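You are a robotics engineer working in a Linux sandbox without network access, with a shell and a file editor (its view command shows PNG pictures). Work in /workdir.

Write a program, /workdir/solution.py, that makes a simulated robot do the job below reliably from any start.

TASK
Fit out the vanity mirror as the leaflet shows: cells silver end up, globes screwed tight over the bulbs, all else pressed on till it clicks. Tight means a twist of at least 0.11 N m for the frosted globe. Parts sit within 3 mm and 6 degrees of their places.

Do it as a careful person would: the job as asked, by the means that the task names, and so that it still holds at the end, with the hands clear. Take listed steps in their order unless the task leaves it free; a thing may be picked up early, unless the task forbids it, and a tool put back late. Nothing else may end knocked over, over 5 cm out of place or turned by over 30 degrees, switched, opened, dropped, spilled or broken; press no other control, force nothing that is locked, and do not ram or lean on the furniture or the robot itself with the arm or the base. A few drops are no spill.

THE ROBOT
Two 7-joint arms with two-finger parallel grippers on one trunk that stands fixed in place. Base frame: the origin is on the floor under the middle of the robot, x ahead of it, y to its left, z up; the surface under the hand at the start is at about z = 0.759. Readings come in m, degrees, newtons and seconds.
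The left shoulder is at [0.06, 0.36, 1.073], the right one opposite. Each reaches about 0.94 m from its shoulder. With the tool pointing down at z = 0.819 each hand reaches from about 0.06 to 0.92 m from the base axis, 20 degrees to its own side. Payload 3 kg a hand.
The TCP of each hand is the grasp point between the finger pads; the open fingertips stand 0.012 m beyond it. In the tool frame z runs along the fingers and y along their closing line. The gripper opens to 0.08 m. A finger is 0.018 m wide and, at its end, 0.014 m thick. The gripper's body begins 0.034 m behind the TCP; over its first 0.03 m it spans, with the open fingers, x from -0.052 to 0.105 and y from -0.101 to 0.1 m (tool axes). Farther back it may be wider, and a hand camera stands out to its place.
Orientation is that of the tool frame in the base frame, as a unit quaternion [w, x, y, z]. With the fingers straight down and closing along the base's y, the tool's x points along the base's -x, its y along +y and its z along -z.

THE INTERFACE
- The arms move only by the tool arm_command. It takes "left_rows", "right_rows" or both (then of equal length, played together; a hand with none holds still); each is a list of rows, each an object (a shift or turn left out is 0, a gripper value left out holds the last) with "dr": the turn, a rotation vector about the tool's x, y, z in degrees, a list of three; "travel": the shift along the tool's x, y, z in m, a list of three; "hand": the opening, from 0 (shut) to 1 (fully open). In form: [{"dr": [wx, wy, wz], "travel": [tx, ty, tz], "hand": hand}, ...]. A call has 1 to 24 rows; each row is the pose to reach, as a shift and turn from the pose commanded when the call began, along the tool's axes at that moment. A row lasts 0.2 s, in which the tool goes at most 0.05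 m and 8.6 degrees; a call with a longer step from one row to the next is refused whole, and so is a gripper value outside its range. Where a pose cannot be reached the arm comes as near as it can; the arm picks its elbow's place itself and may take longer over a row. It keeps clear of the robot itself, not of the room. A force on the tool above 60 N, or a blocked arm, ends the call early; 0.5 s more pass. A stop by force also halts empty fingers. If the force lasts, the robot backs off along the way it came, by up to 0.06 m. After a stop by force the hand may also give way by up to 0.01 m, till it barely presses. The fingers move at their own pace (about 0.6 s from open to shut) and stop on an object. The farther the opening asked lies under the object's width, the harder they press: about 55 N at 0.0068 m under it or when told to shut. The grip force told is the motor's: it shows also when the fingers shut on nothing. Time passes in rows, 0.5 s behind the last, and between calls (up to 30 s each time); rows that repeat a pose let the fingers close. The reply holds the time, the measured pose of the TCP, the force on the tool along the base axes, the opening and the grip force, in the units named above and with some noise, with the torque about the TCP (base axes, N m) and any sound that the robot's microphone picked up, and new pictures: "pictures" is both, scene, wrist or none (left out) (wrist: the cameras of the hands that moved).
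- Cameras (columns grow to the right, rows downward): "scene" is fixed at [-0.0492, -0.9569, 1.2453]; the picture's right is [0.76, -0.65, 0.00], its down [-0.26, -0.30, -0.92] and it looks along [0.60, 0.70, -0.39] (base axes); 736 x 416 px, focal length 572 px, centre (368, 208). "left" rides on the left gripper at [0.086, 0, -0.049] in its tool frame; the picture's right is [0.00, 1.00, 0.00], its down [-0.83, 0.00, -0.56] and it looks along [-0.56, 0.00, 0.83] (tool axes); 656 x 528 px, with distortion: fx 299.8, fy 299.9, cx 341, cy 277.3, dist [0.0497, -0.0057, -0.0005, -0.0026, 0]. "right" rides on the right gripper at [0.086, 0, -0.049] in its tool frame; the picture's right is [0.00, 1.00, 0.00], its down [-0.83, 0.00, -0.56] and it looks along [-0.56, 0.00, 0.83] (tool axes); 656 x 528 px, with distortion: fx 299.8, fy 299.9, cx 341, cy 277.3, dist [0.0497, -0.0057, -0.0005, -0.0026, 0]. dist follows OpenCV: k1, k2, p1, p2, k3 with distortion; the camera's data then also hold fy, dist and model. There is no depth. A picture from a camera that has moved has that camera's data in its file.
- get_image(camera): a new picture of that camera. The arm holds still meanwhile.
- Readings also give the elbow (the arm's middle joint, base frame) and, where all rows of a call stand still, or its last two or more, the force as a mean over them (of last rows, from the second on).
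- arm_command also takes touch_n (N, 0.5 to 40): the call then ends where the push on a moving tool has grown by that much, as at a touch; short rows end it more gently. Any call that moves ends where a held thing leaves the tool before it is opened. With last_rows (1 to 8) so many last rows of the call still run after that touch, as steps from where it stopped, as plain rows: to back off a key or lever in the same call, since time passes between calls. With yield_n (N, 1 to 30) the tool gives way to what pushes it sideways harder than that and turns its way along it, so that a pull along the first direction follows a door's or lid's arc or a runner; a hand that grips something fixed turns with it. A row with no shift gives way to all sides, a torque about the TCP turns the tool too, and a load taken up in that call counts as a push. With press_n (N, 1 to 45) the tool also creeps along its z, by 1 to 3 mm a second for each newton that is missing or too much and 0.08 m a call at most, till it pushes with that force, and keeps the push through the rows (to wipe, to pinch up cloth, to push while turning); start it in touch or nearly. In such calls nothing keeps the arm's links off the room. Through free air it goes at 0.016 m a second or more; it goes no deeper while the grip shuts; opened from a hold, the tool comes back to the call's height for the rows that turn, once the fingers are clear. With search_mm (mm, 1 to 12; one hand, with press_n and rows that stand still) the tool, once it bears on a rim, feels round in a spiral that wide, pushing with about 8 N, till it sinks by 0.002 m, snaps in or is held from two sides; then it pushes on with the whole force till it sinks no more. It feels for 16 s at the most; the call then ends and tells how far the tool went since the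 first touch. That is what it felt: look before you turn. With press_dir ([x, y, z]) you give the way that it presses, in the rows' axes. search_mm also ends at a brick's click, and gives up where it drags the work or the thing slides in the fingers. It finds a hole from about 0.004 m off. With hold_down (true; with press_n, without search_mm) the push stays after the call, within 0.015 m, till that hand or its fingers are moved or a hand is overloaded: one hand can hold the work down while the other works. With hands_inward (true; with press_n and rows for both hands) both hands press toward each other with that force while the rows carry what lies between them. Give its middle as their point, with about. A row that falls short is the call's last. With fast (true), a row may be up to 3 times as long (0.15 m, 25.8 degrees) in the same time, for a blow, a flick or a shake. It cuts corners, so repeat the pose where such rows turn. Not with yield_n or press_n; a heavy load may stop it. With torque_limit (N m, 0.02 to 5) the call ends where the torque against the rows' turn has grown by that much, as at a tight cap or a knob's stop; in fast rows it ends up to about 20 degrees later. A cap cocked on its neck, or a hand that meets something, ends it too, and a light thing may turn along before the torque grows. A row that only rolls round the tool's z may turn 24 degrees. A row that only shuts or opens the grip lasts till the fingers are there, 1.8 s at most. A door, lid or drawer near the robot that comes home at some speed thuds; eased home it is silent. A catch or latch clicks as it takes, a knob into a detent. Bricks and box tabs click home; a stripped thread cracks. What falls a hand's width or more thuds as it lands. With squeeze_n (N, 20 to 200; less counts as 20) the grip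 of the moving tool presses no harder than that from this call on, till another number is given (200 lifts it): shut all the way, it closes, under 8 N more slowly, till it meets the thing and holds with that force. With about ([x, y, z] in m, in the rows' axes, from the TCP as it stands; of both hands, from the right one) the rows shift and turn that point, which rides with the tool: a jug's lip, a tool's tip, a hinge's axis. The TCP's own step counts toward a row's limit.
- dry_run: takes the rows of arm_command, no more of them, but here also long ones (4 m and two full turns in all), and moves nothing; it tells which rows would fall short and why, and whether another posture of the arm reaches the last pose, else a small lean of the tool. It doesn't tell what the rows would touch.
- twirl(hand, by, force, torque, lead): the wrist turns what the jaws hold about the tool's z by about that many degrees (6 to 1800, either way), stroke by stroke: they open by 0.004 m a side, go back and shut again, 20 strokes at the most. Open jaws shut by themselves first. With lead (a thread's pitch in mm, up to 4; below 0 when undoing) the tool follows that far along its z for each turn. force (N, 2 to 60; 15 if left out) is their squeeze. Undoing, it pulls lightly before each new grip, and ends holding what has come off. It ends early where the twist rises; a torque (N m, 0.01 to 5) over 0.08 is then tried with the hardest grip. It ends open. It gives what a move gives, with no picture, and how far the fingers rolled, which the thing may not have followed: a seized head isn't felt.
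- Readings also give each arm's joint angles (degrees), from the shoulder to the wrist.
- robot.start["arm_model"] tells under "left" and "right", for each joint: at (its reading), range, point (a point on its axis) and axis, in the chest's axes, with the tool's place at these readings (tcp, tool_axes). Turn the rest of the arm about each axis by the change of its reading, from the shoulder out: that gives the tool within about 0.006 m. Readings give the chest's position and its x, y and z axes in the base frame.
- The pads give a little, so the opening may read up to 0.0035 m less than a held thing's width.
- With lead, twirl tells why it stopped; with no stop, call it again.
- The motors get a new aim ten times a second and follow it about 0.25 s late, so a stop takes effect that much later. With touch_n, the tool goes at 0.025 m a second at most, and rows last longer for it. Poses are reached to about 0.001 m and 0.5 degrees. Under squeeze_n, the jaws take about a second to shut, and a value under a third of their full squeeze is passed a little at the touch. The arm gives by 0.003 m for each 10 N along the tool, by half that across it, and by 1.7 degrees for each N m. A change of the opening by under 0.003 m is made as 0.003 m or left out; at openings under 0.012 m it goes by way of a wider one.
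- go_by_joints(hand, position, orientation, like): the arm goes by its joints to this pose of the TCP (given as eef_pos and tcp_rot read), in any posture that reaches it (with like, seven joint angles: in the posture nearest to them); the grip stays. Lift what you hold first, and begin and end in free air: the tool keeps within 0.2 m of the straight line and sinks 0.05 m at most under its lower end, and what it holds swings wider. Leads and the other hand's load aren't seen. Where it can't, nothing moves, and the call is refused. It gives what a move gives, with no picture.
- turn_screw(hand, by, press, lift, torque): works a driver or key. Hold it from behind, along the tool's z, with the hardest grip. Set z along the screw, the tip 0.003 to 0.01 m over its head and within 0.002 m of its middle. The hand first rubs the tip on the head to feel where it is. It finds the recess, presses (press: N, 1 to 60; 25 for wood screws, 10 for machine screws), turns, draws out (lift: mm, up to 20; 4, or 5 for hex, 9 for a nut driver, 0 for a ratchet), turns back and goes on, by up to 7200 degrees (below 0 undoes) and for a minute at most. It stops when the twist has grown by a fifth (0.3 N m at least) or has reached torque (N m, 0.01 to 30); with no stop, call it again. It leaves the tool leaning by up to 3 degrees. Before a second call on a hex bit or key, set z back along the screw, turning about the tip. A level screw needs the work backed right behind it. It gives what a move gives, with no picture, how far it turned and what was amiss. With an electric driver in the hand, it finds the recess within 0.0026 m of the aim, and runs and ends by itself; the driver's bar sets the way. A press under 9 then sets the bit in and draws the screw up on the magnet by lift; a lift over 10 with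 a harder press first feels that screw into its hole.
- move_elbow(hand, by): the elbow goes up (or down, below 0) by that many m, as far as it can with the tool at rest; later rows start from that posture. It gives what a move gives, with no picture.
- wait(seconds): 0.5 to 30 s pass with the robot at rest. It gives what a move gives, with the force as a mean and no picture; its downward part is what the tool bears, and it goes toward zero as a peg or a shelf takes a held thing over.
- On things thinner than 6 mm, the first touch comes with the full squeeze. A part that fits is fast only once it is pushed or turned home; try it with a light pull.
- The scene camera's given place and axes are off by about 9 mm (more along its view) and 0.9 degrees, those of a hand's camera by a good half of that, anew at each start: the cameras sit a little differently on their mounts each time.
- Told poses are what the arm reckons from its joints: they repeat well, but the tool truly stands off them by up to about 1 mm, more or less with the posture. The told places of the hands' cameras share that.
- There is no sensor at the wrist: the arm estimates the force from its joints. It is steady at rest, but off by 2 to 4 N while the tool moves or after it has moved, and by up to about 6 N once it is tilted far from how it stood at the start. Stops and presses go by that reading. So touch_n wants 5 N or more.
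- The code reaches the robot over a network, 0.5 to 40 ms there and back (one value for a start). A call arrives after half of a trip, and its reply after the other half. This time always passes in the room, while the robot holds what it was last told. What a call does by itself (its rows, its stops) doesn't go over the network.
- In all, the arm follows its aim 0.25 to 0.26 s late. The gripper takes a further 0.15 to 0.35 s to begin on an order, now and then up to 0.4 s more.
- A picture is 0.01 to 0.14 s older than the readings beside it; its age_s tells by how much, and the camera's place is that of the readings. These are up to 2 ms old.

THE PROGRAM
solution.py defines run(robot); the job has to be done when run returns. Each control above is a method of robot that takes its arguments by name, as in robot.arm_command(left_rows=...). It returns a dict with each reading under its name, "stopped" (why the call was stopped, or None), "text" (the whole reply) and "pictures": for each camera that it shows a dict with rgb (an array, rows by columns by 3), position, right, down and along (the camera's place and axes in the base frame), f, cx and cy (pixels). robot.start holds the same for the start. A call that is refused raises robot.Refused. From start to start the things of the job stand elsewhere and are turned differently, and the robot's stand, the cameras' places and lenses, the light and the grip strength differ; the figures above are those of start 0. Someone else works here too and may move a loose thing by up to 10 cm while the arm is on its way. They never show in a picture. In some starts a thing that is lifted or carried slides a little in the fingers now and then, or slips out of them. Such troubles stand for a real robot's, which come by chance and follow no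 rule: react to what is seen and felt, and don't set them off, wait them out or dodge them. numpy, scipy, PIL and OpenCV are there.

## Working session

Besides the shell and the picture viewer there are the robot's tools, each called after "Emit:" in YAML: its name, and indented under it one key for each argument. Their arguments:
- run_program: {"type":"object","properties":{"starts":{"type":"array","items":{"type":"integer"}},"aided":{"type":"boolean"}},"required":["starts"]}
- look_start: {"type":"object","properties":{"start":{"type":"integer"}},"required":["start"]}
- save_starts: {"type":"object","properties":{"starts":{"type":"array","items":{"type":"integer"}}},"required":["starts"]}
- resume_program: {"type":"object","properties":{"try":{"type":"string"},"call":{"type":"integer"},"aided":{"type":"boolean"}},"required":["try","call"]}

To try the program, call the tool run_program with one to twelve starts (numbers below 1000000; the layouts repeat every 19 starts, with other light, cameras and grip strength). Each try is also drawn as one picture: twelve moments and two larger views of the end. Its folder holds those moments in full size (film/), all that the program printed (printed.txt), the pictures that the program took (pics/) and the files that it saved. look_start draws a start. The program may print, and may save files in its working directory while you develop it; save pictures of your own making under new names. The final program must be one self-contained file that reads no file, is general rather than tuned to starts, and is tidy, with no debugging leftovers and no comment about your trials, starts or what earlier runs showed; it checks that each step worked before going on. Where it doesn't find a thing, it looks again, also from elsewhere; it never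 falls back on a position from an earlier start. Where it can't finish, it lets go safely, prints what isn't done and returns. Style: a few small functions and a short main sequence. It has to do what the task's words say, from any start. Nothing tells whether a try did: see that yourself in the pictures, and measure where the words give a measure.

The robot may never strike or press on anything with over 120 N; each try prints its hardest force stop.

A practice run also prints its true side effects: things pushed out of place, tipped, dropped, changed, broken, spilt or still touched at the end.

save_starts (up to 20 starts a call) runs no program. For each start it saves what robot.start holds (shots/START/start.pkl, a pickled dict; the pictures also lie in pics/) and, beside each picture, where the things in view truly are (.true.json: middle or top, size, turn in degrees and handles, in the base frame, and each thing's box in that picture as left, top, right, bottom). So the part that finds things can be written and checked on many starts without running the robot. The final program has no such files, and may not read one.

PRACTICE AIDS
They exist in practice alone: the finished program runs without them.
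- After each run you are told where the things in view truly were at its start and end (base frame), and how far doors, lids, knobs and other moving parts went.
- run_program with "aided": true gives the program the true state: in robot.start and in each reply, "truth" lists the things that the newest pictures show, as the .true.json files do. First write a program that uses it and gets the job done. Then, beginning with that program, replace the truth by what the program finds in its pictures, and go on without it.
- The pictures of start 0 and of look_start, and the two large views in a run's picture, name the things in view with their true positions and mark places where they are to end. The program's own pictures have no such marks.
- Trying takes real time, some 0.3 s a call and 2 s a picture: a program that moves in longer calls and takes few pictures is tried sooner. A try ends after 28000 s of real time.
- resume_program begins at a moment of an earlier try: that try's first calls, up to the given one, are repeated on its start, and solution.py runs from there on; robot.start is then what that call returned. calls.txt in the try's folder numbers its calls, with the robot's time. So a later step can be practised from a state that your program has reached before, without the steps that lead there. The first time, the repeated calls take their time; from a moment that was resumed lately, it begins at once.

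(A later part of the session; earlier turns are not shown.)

Emit:
run_program:
  starts: [40,41,43,44,45,46,47,48]

```text
start 40: the program ran to its end; ended at 2135 s after 1012 calls; force stops 0; side effects: none; picture: runs/022_start40/film.png
truly, at the start (base frame, m): vanity mirror frame middle [0.647, 0.1, 0.779], turned -100.0 degrees; battery cell middle [0.758, 0.487, 0.789], turned -104.0 degrees; battery cell middle [0.744, 0.388, 0.789], turned -98.0 degrees; small bulb middle [0.646, 0.518, 0.77], turned -25.0 degrees; small bulb middle [0.726, -0.127, 0.765], turned 92.0 degrees; small bulb middle [0.617, 0.392, 0.77], turned -137.0 degrees; small bulb middle [0.547, -0.183, 0.77], turned -31.0 degrees; small bulb middle [0.789, 0.314, 0.765], turned 83.0 degrees; small bulb middle [0.574, -0.081, 0.765], turned -37.0 degrees; frosted globe middle [0.695, 0.486, 0.784], turned -98.0 degrees; frosted globe middle [0.612, -0.144, 0.784], turned -98.0 degrees; frosted globe middle [0.684, 0.407, 0.784], turned -98.0 degrees; frosted globe middle [0.601, -0.223, 0.784], turned -98.0 degrees; frosted globe middle [0.673, 0.327, 0.784], turned -98.0 degrees; frosted globe middle [0.59, -0.303, 0.784], turned -98.0 degrees; battery cover middle [0.735, 0.319, 0.776], turned -98.0 degrees
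truly, at the end (base frame, m): vanity mirror frame middle [0.648, 0.101, 0.779], turned -100.0 degrees; frosted globe middle [0.6, 0.23, 0.804], turned 95.0 degrees; frosted globe middle [0.71, 0.053, 0.804], turned 179.0 degrees; frosted globe middle [0.736, 0.207, 0.804], turned 75.0 degrees; frosted globe middle [0.587, 0.153, 0.804], turned 173.0 degrees; frosted globe middle [0.723, 0.13, 0.804], turned 73.0 degrees; frosted globe middle [0.574, 0.076, 0.804], turned -27.0 degrees; battery cover middle [0.626, -0.03, 0.805], turned -100.0 degrees; dimmer knob middle [0.635, 0.023, 0.791], turned 148.0 degrees; magnifying mirror middle [0.661, 0.18, 0.789], turned -33.0 degrees; vanity mirror leaflet middle [0.541, -0.575, 0.892], turned -98.0 degrees
truly, parts that move: brush washer button slides from 0 (shut) to 4 (open) mm: -0 at the start, -0 to -0 on the way, -0 at the end; pencil drawer slides from 0 (shut) to 343 (open) mm: 0 at the start, 0 to 0 on the way, 0 at the end; brush washer disc turns from 0 (shut) to 360 (open) degrees: 0 at the start, 0 to 0 on the way, 0 at the end; hair clip drawer slides from 0 (shut) to 343 (open) mm: 29.4 at the start, 29.4 to 29.4 on the way, 29.4 at the end; compact drawer slides from 0 (shut) to 343 (open) mm: 0 at the start, 0 to 0 on the way, 0 at the end
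[14] calibrated left [  654.3   140.1   792.2 -9852.2] 0.861870897155361 [-2.4  3.7 -2.8  1.5  1.9  4.4] | [38] calibrated right [  654.8   140.3   792.8 -9670.5] 0.7971116590348715 [-3.1  6.   1.2 -2.6 -2.2  4.1] | [543] the fingers did not shut on the bulb | [1012] END fitted 17 calls 1012 looks 157

start 41: the program ran to its end; ended at 1526 s after 805 calls; force stops 3, the hardest at 154 N; side effects: none; picture: runs/022_start41/film.png
truly, at the start (base frame, m): vanity mirror frame middle [0.487, 0.065, 0.782], turned -103.0 degrees; battery cell middle [0.676, 0.441, 0.792], turned 157.0 degrees; battery cell middle [0.655, 0.332, 0.792], turned 31.0 degrees; small bulb middle [0.556, -0.153, 0.768], turned 167.0 degrees; small bulb middle [0.488, 0.288, 0.773], turned 92.0 degrees; small bulb middle [0.503, -0.395, 0.768], turned -111.0 degrees; small bulb middle [0.505, 0.357, 0.773], turned 47.0 degrees; small bulb middle [0.375, -0.101, 0.768], turned -173.0 degrees; frosted globe middle [0.599, 0.451, 0.786], turned -105.0 degrees; frosted globe middle [0.443, -0.179, 0.786], turned -103.0 degrees; frosted globe middle [0.578, 0.373, 0.786], turned -105.0 degrees; frosted globe middle [0.515, -0.192, 0.786], turned 99.0 degrees; frosted globe middle [0.557, 0.296, 0.786], turned -105.0 degrees; frosted globe middle [0.406, -0.335, 0.786], turned -103.0 degrees; battery cover middle [0.617, 0.28, 0.779], turned -105.0 degrees; dimmer knob middle [0.371, -0.215, 0.775], turned -50.0 degrees
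truly, at the end (base frame, m): vanity mirror frame middle [0.487, 0.065, 0.782], turned -103.0 degrees; small bulb middle [0.545, 0.013, 0.801], turned -142.0 degrees; small bulb middle [0.581, 0.165, 0.801], turned -99.0 degrees; small bulb middle [0.429, 0.121, 0.801], turned -70.0 degrees; small bulb middle [0.499, -0.425, 0.768], turned -43.0 degrees; small bulb middle [0.447, 0.197, 0.801], turned -59.0 degrees; small bulb middle [0.563, 0.089, 0.801], turned -98.0 degrees; frosted globe middle [0.599, 0.451, 0.786], turned -105.0 degrees; frosted globe middle [0.442, -0.176, 0.786], turned -104.0 degrees; frosted globe middle [0.578, 0.373, 0.786], turned -105.0 degrees; frosted globe middle [0.514, -0.189, 0.786], turned 98.0 degrees; frosted globe middle [0.557, 0.296, 0.786], turned -105.0 degrees; frosted globe middle [0.403, -0.331, 0.786], turned -104.0 degrees; battery cover middle [0.456, -0.064, 0.808], turned -103.0 degrees; dimmer knob middle [0.468, -0.012, 0.793], turned -10.0 degrees; magnifying mirror middle [0.505, 0.143, 0.792], turned -33.0 degrees
truly, parts that move: brush washer button slides from 0 (shut) to 4 (open) mm: -0 at the start, -0 to -0 on the way, -0 at the end; hair clip drawer slides from 0 (shut) to 343 (open) mm: 0 at the start, 0 to 0 on the way, 0 at the end; brush washer disc turns from 0 (shut) to 360 (open) degrees: 0 at the start, 0 to 0 on the way, 0 at the end
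n the tool passed its limit at 154 N (the readings are from after the stop); the commanded pose is now the measured one | [653] the right arm was stopped: it fell short | [690] the right arm was stopped: stopped in row 4 (right hand): the force on the tool passed its limit at 61 N (the readings are from after the stop); the commanded pose is now the measured one | [727] the right arm was stopped: stopped in row 4 (right hand): the force on the tool passed its limit at 60 N (the readings are from after the stop); the commanded pose is now the measured one | [764] the right arm was stopped: it fell short | [801] the right arm was stopped: it fell short | [805] END fitted 10 calls 805 looks 160

start 43: the program ran to its end; ended at 2134 s after 1003 calls; force stops 0; side effects: none; picture: runs/022_start43/film.png
truly, at the start (base frame, m): vanity mirror frame middle [0.541, 0.17, 0.775], turned -89.0 degrees; battery cell middle [0.577, 0.542, 0.785], turned -87.0 degrees; battery cell middle [0.58, 0.482, 0.785], turned -87.0 degrees; small bulb middle [0.6, 0.575, 0.766], turned -105.0 degrees; small bulb middle [0.449, -0.269, 0.761], turned -87.0 degrees; small bulb middle [0.463, 0.374, 0.766], turned -173.0 degrees; small bulb middle [0.507, -0.048, 0.766], turned 2.0 degrees; small bulb middle [0.641, 0.453, 0.761], turned 99.0 degrees; small bulb middle [0.458, -0.221, 0.761], turned 85.0 degrees; frosted globe middle [0.513, 0.569, 0.779], turned -87.0 degrees; frosted globe middle [0.571, -0.061, 0.779], turned -89.0 degrees; frosted globe middle [0.517, 0.489, 0.779], turned -87.0 degrees; frosted globe middle [0.573, -0.141, 0.779], turned -89.0 degrees; frosted globe middle [0.462, 0.436, 0.779], turned -170.0 degrees; frosted globe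 middle [0.574, -0.221, 0.779], turned -89.0 degrees; battery cover middle [0.583, 0.412, 0.772], turned -87.0 degrees
truly, at the end (base frame, m): vanity mirror frame middle [0.539, 0.171, 0.775], turned -89.0 degrees; frosted globe middle [0.606, 0.291, 0.799], turned 75.0 degrees; frosted globe middle [0.471, 0.133, 0.799], turned -163.0 degrees; frosted globe middle [0.609, 0.135, 0.799], turned 134.0 degrees; frosted globe middle [0.607, 0.213, 0.799], turned 127.0 degrees; frosted globe middle [0.469, 0.211, 0.799], turned 32.0 degrees; frosted globe middle [0.468, 0.289, 0.799], turned 167.0 degrees; battery cover middle [0.542, 0.039, 0.801], turned -89.0 degrees; dimmer knob middle [0.541, 0.092, 0.786], turned 28.0 degrees; magnifying mirror middle [0.538, 0.251, 0.785], turned -139.0 degrees; vanity mirror leaflet middle [0.536, -0.513, 0.887], turned -88.0 degrees; left bulb tray middle [0.525, 0.489, 0.764], turned -87.0 degrees
truly, parts that move: brush washer button slides from 0 (shut) to 4 (open) mm: -0 at the start, -0 to -0 on the way, -0 at the end; brush washer disc turns from 0 (shut) to 360 (open) degrees: 0 at the start, 0 to 0 on the way, 0 at the end; hair clip drawer slides from 0 (shut) to 343 (open) mm: 40.8 at the start, 40.8 to 40.8 on the way, 40.8 at the end; compact drawer slides from 0 (shut) to 343 (open) mm: 0 at the start, 0 to 0 on the way, 0 at the end; pencil drawer slides from 0 (shut) to 343 (open) mm: 0 at the start, 0 to 0 on the way, 0 at the end
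[14] calibrated left [ 539.4  211.5  787.9 1321. ] 0.834108951546674 [ -0.1   1.8 -17.4  -0.8   1.7  -4.5] | [38] calibrated right [ 539.5  211.5  787.2 1437.4] 0.7695836273817925 [-2.  -0.2  0.2 -5.9 14.2 -3.2] | [435] the hand met something on its way to the bulb | [548] the bulb slipped out of the fingers | [1003] END fitted 17 calls 1003 looks 164

start 44: the program ran to its end; ended at 2209 s after 1096 calls; force stops 2, the hardest at 112 N; side effects: none; picture: runs/022_start44/film.png
truly, at the start (base frame, m): vanity mirror frame middle [0.49, 0.179, 0.771], turned -92.0 degrees; battery cell middle [0.568, 0.555, 0.781], turned 168.0 degrees; battery cell middle [0.559, 0.476, 0.781], turned -91.0 degrees; small bulb middle [0.445, -0.143, 0.762], turned 177.0 degrees; small bulb middle [0.402, 0.441, 0.757], turned 143.0 degrees; small bulb middle [0.572, -0.237, 0.762], turned 120.0 degrees; small bulb middle [0.506, 0.378, 0.762], turned -151.0 degrees; small bulb middle [0.594, -0.114, 0.762], turned -19.0 degrees; frosted globe middle [0.498, 0.567, 0.775], turned -91.0 degrees; frosted globe middle [0.408, -0.093, 0.77], turned -6.0 degrees; frosted globe middle [0.497, 0.487, 0.775], turned -91.0 degrees; frosted globe middle [0.506, -0.121, 0.775], turned -94.0 degrees; frosted globe middle [0.496, 0.407, 0.775], turned -91.0 degrees; frosted globe middle [0.439, -0.219, 0.775], turned 123.0 degrees; battery cover middle [0.558, 0.406, 0.768], turned -91.0 degrees; dimmer knob middle [0.572, -0.066, 0.764], turned -94.0 degrees
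truly, at the end (base frame, m): vanity mirror frame middle [0.488, 0.178, 0.771], turned -91.0 degrees; frosted globe middle [0.559, 0.296, 0.795], turned 73.0 degrees; frosted globe middle [0.42, 0.221, 0.795], turned -15.0 degrees; frosted globe middle [0.556, 0.14, 0.795], turned 131.0 degrees; frosted globe middle [0.421, 0.299, 0.795], turned 158.0 degrees; frosted globe middle [0.558, 0.218, 0.795], turned 72.0 degrees; frosted globe middle [0.418, 0.143, 0.795], turned -15.0 degrees; battery cover middle [0.485, 0.046, 0.797], turned -91.0 degrees; dimmer knob middle [0.486, 0.1, 0.782], turned -114.0 degrees; magnifying mirror middle [0.49, 0.258, 0.781], turned -163.0 degrees; vanity mirror leaflet middle [0.492, -0.488, 0.883], turned -91.0 degrees; left bulb tray middle [0.505, 0.487, 0.76], turned -91.0 degrees
[14] calibrated left [  491.1   219.8   783.9 -1730.1] 0.8685433178464061 [ -5.1  -1.  -11.7  -2.7 -13.7  -6.7] | [38] calibrated right [  491.    219.4   783.1 -1417.7] 0.8168914123491838 [ 3.1 -2.7 -0.2 -7.4 -1.8 -8.2] | [193] the knob did not click | [267] the knob did not click | [1096] END fitted 17 calls 1096 looks 168

start 45: the program ran to its end; ended at 61 s after 31 calls; force stops 0; side effects: none; picture: runs/022_start45/film.png
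truly, at the start (base frame, m): vanity mirror frame middle [0.567, 0.286, 0.787], turned -89.0 degrees; battery cell middle [0.537, 0.746, 0.792], turned -59.0 degrees; battery cell middle [0.624, 0.632, 0.797], turned 71.0 degrees; small bulb middle [0.494, 0.645, 0.779], turned 18.0 degrees; small bulb middle [0.532, 0.019, 0.779], turned -67.0 degrees; small bulb middle [0.541, 0.478, 0.779], turned -77.0 degrees; small bulb middle [0.653, -0.105, 0.779], turned -23.0 degrees; small bulb middle [0.64, 0.577, 0.779], turned -57.0 degrees; small bulb middle [0.484, 0.077, 0.774], turned 150.0 degrees; frosted globe middle [0.55, 0.671, 0.792], turned -81.0 degrees; frosted globe middle [0.58, 0.068, 0.792], turned -87.0 degrees; frosted globe middle [0.562, 0.592, 0.792], turned -81.0 degrees; frosted globe middle [0.583, -0.011, 0.792], turned -87.0 degrees; frosted globe middle [0.574, 0.513, 0.792], turned -81.0 degrees; frosted globe middle [0.587, -0.091, 0.792], turned -87.0 degrees; battery cover middle [0.636, 0.523, 0.784], turned -81.0 degrees
truly, at the end (base frame, m): vanity mirror frame middle [0.567, 0.286, 0.787], turned -89.0 degrees; battery cell middle [0.537, 0.746, 0.792], turned -59.0 degrees; battery cell middle [0.624, 0.632, 0.797], turned 71.0 degrees; small bulb middle [0.494, 0.645, 0.779], turned 18.0 degrees; small bulb middle [0.532, 0.019, 0.779], turned -67.0 degrees; small bulb middle [0.541, 0.478, 0.779], turned -77.0 degrees; small bulb middle [0.64, 0.577, 0.779], turned -57.0 degrees; small bulb middle [0.484, 0.077, 0.774], turned 150.0 degrees; frosted globe middle [0.55, 0.671, 0.792], turned -81.0 degrees; frosted globe middle [0.58, 0.068, 0.792], turned -87.0 degrees; frosted globe middle [0.562, 0.592, 0.792], turned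 -81.0 degrees; frosted globe middle [0.583, -0.011, 0.792], turned -87.0 degrees; frosted globe middle [0.574, 0.513, 0.792], turned -81.0 degrees; frosted globe middle [0.587, -0.091, 0.792], turned -87.0 degrees; battery cover middle [0.636, 0.523, 0.784], turned -81.0 degrees; dimmer knob middle [0.642, 0.051, 0.78], turned -87.0 degrees
[15] calibrated left [566.5 326.6 799.7 770. ] 0.8355191256830601 [ 0.   1.6 -7.5  5.2 -2.6 -3.8] | [31] ~~~~~^^^^^^^
  File "solution.py", line 1538, in begin
    else: G['table']=get_bearings(arms)
                     ~~~~~~~~~~~~^^^^^^
  File "solution.py", line 866, in get_bearings
    pictures = arm.tour(frame, CALIBRATION[arm.side][:2])
  File "solution.py", line 831, in tour
    self.cross(pose, min(self.tcp[2], pose[2]) if views else max(self.tcp[2], pose[2]))
    ~~~~~~~~~~^^^^^^^^^^^^^^^^^ | [31] END fitted None calls 31 looks 11

start 46: the program ran to its end; ended at 2483 s after 1124 calls; force stops 0; side effects: none; picture: runs/022_start46/film.png
truly, at the start (base frame, m): vanity mirror frame middle [0.518, 0.264, 0.78], turned -87.0 degrees; battery cell middle [0.568, 0.674, 0.791], turned 170.0 degrees; battery cell middle [0.567, 0.568, 0.791], turned -88.0 degrees; small bulb middle [0.61, -0.021, 0.772], turned 178.0 degrees; small bulb middle [0.629, 0.51, 0.767], turned 71.0 degrees; small bulb middle [0.43, 0.054, 0.767], turned -97.0 degrees; small bulb middle [0.434, 0.543, 0.772], turned -34.0 degrees; small bulb middle [0.597, -0.015, 0.772], turned -11.0 degrees; frosted globe middle [0.478, 0.723, 0.78], turned 166.0 degrees; frosted globe middle [0.476, -0.065, 0.785], turned 93.0 degrees; frosted globe middle [0.504, 0.576, 0.785], turned -88.0 degrees; frosted globe middle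 [0.481, 0.02, 0.785], turned 74.0 degrees; frosted globe middle [0.507, 0.496, 0.785], turned -88.0 degrees; frosted globe middle [0.535, -0.115, 0.785], turned -92.0 degrees; battery cover middle [0.569, 0.498, 0.777], turned -88.0 degrees; dimmer knob middle [0.602, 0.023, 0.773], turned -92.0 degrees
truly, at the end (base frame, m): vanity mirror frame middle [0.517, 0.264, 0.78], turned -86.0 degrees; frosted globe middle [0.446, 0.301, 0.805], turned 69.0 degrees; frosted globe middle [0.578, 0.387, 0.805], turned -25.0 degrees; frosted globe middle [0.583, 0.31, 0.805], turned 76.0 degrees; frosted globe middle [0.441, 0.379, 0.805], turned -34.0 degrees; frosted globe middle [0.588, 0.232, 0.805], turned 144.0 degrees; frosted globe middle [0.451, 0.223, 0.805], turned -152.0 degrees; battery cover middle [0.526, 0.132, 0.807], turned -86.0 degrees; dimmer knob middle [0.522, 0.185, 0.792], turned -11.0 degrees; magnifying mirror middle [0.512, 0.344, 0.791], turned -12.0 degrees; vanity mirror leaflet middle [0.532, -0.394, 0.893], turned -90.0 degrees; left bulb tray middle [0.512, 0.577, 0.77], turned -88.0 degrees
truly, parts that move: brush washer button slides from 0 (shut) to 4 (open) mm: -0 at the start, -0 to -0 on the way, -0 at the end; first brown hair claw jaw turns from 0 (shut) to 40 (open) degrees: -0 at the start, -0 to -0 on the way, -0 at the end; hair clip drawer slides from 0 (shut) to 343 (open) mm: 62.7 at the start, 62.7 to 62.7 on the way, 62.7 at the end; brush washer disc turns from 0 (shut) to 360 (open) degrees: 0 at the start, 0 to 0 on the way, 0 at the end; pencil drawer slides from 0 (shut) to 343 (open) mm: 0 at the start, 0 to 0 on the way, 0 at the end; white blush compact lid turns from 0 (shut) to 110 (open) degrees: -0 at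 the start, -0 to -0 on the way, -0 at the end
[15] calibrated left [ 515.7  305.1  793.8 3340.7] 0.824076607387141 [-0.8 -3.7  4.5 -0.2  1.8  4.8] | [39] calibrated right [ 515.6  305.3  793.5 3347.3] 0.8614889047959914 [-2.5 -1.3 -2.5  5.3 -0.6 -8. ] | [401] the fingers did not shut on the bulb | [521] the left arm was stopped: stopped in row 24 (left hand): the held thing left the tool; the commanded pose is now the measured one | [522] the bulb slipped out of the fingers | [674] the bulb is not where it was seen | [956] slid globe | [1124] END fitted 17 calls 1124 looks 185

start 47: the program ran to its end; ended at 2359 s after 1095 calls; force stops 0; side effects: none; picture: runs/022_start47/film.png
truly, at the start (base frame, m): vanity mirror frame middle [0.512, 0.235, 0.783], turned -79.0 degrees; battery cell middle [0.483, 0.595, 0.793], turned -79.0 degrees; battery cell middle [0.494, 0.536, 0.793], turned -79.0 degrees; small bulb middle [0.348, 0.623, 0.774], turned -51.0 degrees; small bulb middle [0.476, -0.155, 0.769], turned -100.0 degrees; small bulb middle [0.554, 0.557, 0.769], turned -76.0 degrees; small bulb middle [0.461, -0.03, 0.769], turned -104.0 degrees; small bulb middle [0.384, 0.494, 0.774], turned -153.0 degrees; small bulb middle [0.468, -0.08, 0.769], turned 120.0 degrees; frosted globe middle [0.489, 0.643, 0.787], turned 90.0 degrees; frosted globe middle [0.55, 0.015, 0.787], turned -79.0 degrees; frosted globe middle [0.432, 0.534, 0.787], turned -79.0 degrees; frosted globe middle [0.638, -0.022, 0.787], turned -159.0 degrees; frosted globe middle [0.447, 0.456, 0.787], turned -79.0 degrees; frosted globe middle [0.58, -0.143, 0.787], turned -79.0 degrees; battery cover middle [0.508, 0.468, 0.78], turned -79.0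 degrees
truly, at the end (base frame, m): vanity mirror frame middle [0.508, 0.234, 0.783], turned -79.0 degrees; frosted globe middle [0.418, 0.338, 0.807], turned -131.0 degrees; frosted globe middle [0.583, 0.211, 0.807], turned -149.0 degrees; frosted globe middle [0.554, 0.364, 0.807], turned 81.0 degrees; frosted globe middle [0.433, 0.261, 0.807], turned 53.0 degrees; frosted globe middle [0.568, 0.287, 0.807], turned 72.0 degrees; frosted globe middle [0.448, 0.185, 0.807], turned -147.0 degrees; battery cover middle [0.533, 0.104, 0.809], turned 101.0 degrees; dimmer knob middle [0.523, 0.157, 0.794], turned -159.0 degrees; magnifying mirror middle [0.493, 0.313, 0.793], turned -39.0 degrees; left bulb tray middle [0.459, 0.543, 0.772], turned -90.0 degrees; vanity mirror leaflet middle [0.637, -0.411, 0.895], turned -78.0 degrees
[14] calibrated left [  505.1   274.7   795.6 11494.1] 0.8561643835616438 [ 3.1  0.2 -3.3 -8.   1.5 -1.8] | [37] calibrated right [  503.9   274.3   795.3 11343.3] 0.8253352152434721 [-0.9  3.3  1.  -2.5  7.   0.9] | [246] the fingers did not shut on the bulb | [518] the hand met something on its way to the bulb | [725] the bulb is not where it was seen | [1095] END fitted 17 calls 1095 looks 185

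start 48: the program ran to its end; ended at 1862 s after 866 calls; force stops 0; side effects: none; picture: runs/022_start48/film.png
truly, at the start (base frame, m): vanity mirror frame middle [0.588, 0.159, 0.771], turned -100.0 degrees; battery cell middle [0.686, 0.566, 0.781], turned 73.0 degrees; battery cell middle [0.665, 0.446, 0.781], turned -97.0 degrees; small bulb middle [0.731, 0.572, 0.758], turned -53.0 degrees; small bulb middle [0.665, -0.039, 0.758], turned -98.0 degrees; small bulb middle [0.535, 0.449, 0.763], turned 138.0 degrees; small bulb middle [0.604, -0.266, 0.763], turned 31.0 degrees; small bulb middle [0.554, 0.426, 0.763], turned -112.0 degrees; small bulb middle [0.442, -0.142, 0.758], turned 39.0 degrees; frosted globe middle [0.614, 0.543, 0.776], turned -97.0 degrees; frosted globe middle [0.548, -0.078, 0.776], turned -98.0 degrees; frosted globe middle [0.604, 0.464, 0.776], turned -97.0 degrees; frosted globe middle [0.538, -0.158, 0.776], turned -98.0 degrees; frosted globe middle [0.594, 0.385, 0.776], turned -97.0 degrees; frosted globe middle [0.47, -0.2, 0.776], turned 33.0 degrees; battery cover middle [0.656, 0.377, 0.768], turned -97.0 degrees
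truly, at the end (base frame, m): vanity mirror frame middle [0.585, 0.157, 0.771], turned -99.0 degrees; frosted globe middle [0.535, 0.286, 0.796], turned 94.0 degrees; frosted globe middle [0.647, 0.11, 0.796], turned -173.0 degrees; frosted globe middle [0.523, 0.209, 0.796], turned 104.0 degrees; frosted globe middle [0.659, 0.187, 0.796], turned 115.0 degrees; frosted globe middle [0.511, 0.132, 0.796], turned 79.0 degrees; frosted globe middle [0.672, 0.264, 0.796], turned -115.0 degrees; battery cover middle [0.564, 0.027, 0.797], turned -99.0 degrees; dimmer knob middle [0.572, 0.079, 0.783], turned -122.0 degrees; magnifying mirror middle [0.597, 0.236, 0.782], turned -156.0 degrees; vanity mirror leaflet middle [0.491, -0.515, 0.884], turned -97.0 degrees
[14] calibrated left [   595.1    199.3    784.6 -10140.4] 0.833196159122085 [  3.6   1.3   0.9   3.1   0.1 -15.4] | [38] calibrated right [   595.8    199.7    784.9 -10367.2] 0.8312742675608895 [-0.4  2.4 -0.8  0.6 -1.4 -1.9] | [92] slid cell | [170] slid knob | [446] slid bulb | [866] END fitted 17 calls 866 looks 142
```

```bash
cd /workdir && ls && wc -l src/*.py && cat mk.py && cat dev/tail.py
```

```text
dev
mk.py
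mont.py
pics
runs
shots
solution.py
src
start0
v
   24 src/00_head.py
   72 src/10_geometry.py
  163 src/20_view.py
   74 src/30_frame.py
  184 src/40_parts.py
  148 src/50_table.py
  170 src/60_arm.py
   57 src/65_survey.py
  116 src/70_grasps.py
  205 src/80_handling.py
  157 src/85_fitting.py
  112 src/90_job.py
 1482 total
"""mk.py [try:call] [key=value ...] [extra.py] -> dev build of solution.py ; mk.py final -> tidy build"""
import sys,glob,pickle,base64,re
src=''.join(open(f).read() for f in sorted(glob.glob('/workdir/src/*.py')))
if sys.argv[1:]==['final']:
    out=''.join(l for l in src.splitlines(True) if 'if DEBUG' not in l)
else:
    opt,state,extra={},None,''
    for a in sys.argv[1:]:
        if ':' in a:
            t,n=a.split(':'); n=int(n); opt['n0']=n
            try: S=pickle.load(open(f'/workdir/runs/{t}/log.pkl','rb'))['states']; st=[s for s in S if s[0]<=n][-1][2]
            except FileNotFoundError: st=pickle.load(open(f'/workdir/runs/{t}/state.pkl','rb'))
            state=base64.b64encode(pickle.dumps(st)).decode()
        elif '=' in a: k,v=a.split('='); opt[k]=eval(v)
        else: extra+=open(a).read()
    out=src+f'\nOPT={opt!r}\nSTATE={state!r}\n'+open('/workdir/dev/tail.py').read()+extra
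compile(out,'solution.py','exec'); open('/workdir/solution.py','w').write(out); print('built',len(out.splitlines()),'lines')


# ================================================================ dev tail
import pickle, base64, traceback
DEBUG=True; LOG=[]; MOST_TROUBLES=OPT.get('troubles',4)
np.set_printoptions(precision=1,suppress=True,linewidth=220)
G=dict(n=OPT.get('n0',0),states=[],looks=[],truth={},arms=None,table=None)
import builtins,io
OUT=io.StringIO(); SAID=[]
def print(*a):
    builtins.print(*a,file=OUT)
    if a and (isinstance(a[0],Exception) or not str(a[0]).startswith((' ','PLACE'))): SAID.append('[%d] '%G['n']+' '.join(map(str,a))[:400])
NAMES={'cell':CELL,'cover':COVER,'magni':MIRROR,'knob':KNOB,'bulb':BULB,'globe':GLOBE}
def extra(r): return [l[:260] for l in r['text'].split('\n') if l and not l.startswith(('left_','right_','chest','t:','head'))]
class Counting:
    def __init__(s,r): s.r=r; s.start=r.start; s.Refused=r.Refused
    def __getattr__(s,k):
        def f(**a):
            out=getattr(s.r,k)(**a); G['n']+=1
            if k=='get_image' and out.get('truth'): G['truth']=out['truth']
            x=[l for l in extra(out) if 'as much as was asked' not in l and l!='heard: snap' and 'joints allow' not in l] if k=='arm_command' else []
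            if x: print('    [%d]'%G['n'],x)
            if OPT.get('verbose') and k=='arm_command':
                sd='left' if 'left_rows' in a else 'right'; print('    [%d]'%G['n'],sd,len(a[sd+'_rows']),np.array(out[sd+'_eef_pos'])*1e3,out[sd+'_joint angles'],out[sd+'_grip_width'],out[sd+'_contact_force'])
            return out
        return f
def state():
    t,arms=G['table'],G['arms']; pk=lambda L:[(c.kind.name,c.centre,c.axes,c.merit) for c in L]
    return dict(frame=t.frame,trays=t.trays,leaflet=t.leaflet,clutter=pk(t.clutter),loose=pk(t.loose),fitted=len(t.fitted),tried=list(t.tried),cams=[(a.camera.offset,a.camera.white) for a in arms])
def mark(label):
    G['states'].append((G['n'],label,state())); print('    [%d] mark'%G['n'])
def save(): pickle.dump(dict(states=G['states'],looks=G['looks']),open('log.pkl','wb'))
_look=Arm.look
def look(self):
    v=_look(self); G['looks'].append(dict(n=G['n'],side=self.side,p=v.tcp,R=v.axes,w=v.opening,pic={k:x for k,x in v.picture.items() if k!='rgb'},truth=G['truth'],hold=self.hold and (self.hold.part.kind.name,self.hold.part.centre,self.hold.part.axes),frame=G['table'] and G['table'].frame)); return v
Arm.look=look
def true_of(kind,at):
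    c=[t for t in G['truth'] if any(n in t['name'] and k is kind for n,k in NAMES.items())]
    return min(c,key=lambda t:np.linalg.norm(t['centre']-at),default=None)
def spy(arm,place): pass
def compare():
    t=G['table']; print('  LOOSE',[(p.kind.name[:3],round(float(p.merit),2),*(local(t.frame,p.centre)[:2]*1e3).round().astype(int).tolist()) for p in t.loose])
def restore(arms,st):
    K={k.name:k for k in KINDS+[JAR,POT]}; t=Table(st['frame']); t.trays,t.leaflet=st['trays'],st['leaflet']; t.top=t.trays[0][2]
    t.clutter,t.loose=([Part(K[n],c,a,m) for n,c,a,m in st[k]] for k in ('clutter','loose')); t.fitted=PLACES[:st.get('fitted',0)]; t.tried=st.get('tried',[])
    for a,(o,w) in zip(arms,st['cams']): a.camera.offset,a.camera.white=o,w
    return t
def begin(robot):
    robot=Counting(robot); G['arms']=arms=make_arms(robot)
    if STATE:
        if 'left_eef_pos' not in arms[0].readings: arms[0].readings.update(robot.wait(seconds=0.5))
        G['table']=restore(arms,pickle.loads(base64.b64decode(STATE)))
    else: G['table']=get_bearings(arms)
    compare(); return arms,G['table']
def job(arms,table):
    if 'upto' in OPT: del PLACES[OPT['upto']:]
    fit_out(arms,table); clear_hands(arms,table)
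def run(robot):
    try: job(*begin(robot))
    except Exception: print(traceback.format_exc()[-900:])
    G['table'] and mark('end'); save(); print('END fitted',G['table'] and len(G['table'].fitted),'calls',G['n'],'looks',len(G['looks']))
    open('log.txt','w').write(OUT.getvalue()); builtins.print(' | '.join(SAID)[-700:])
```

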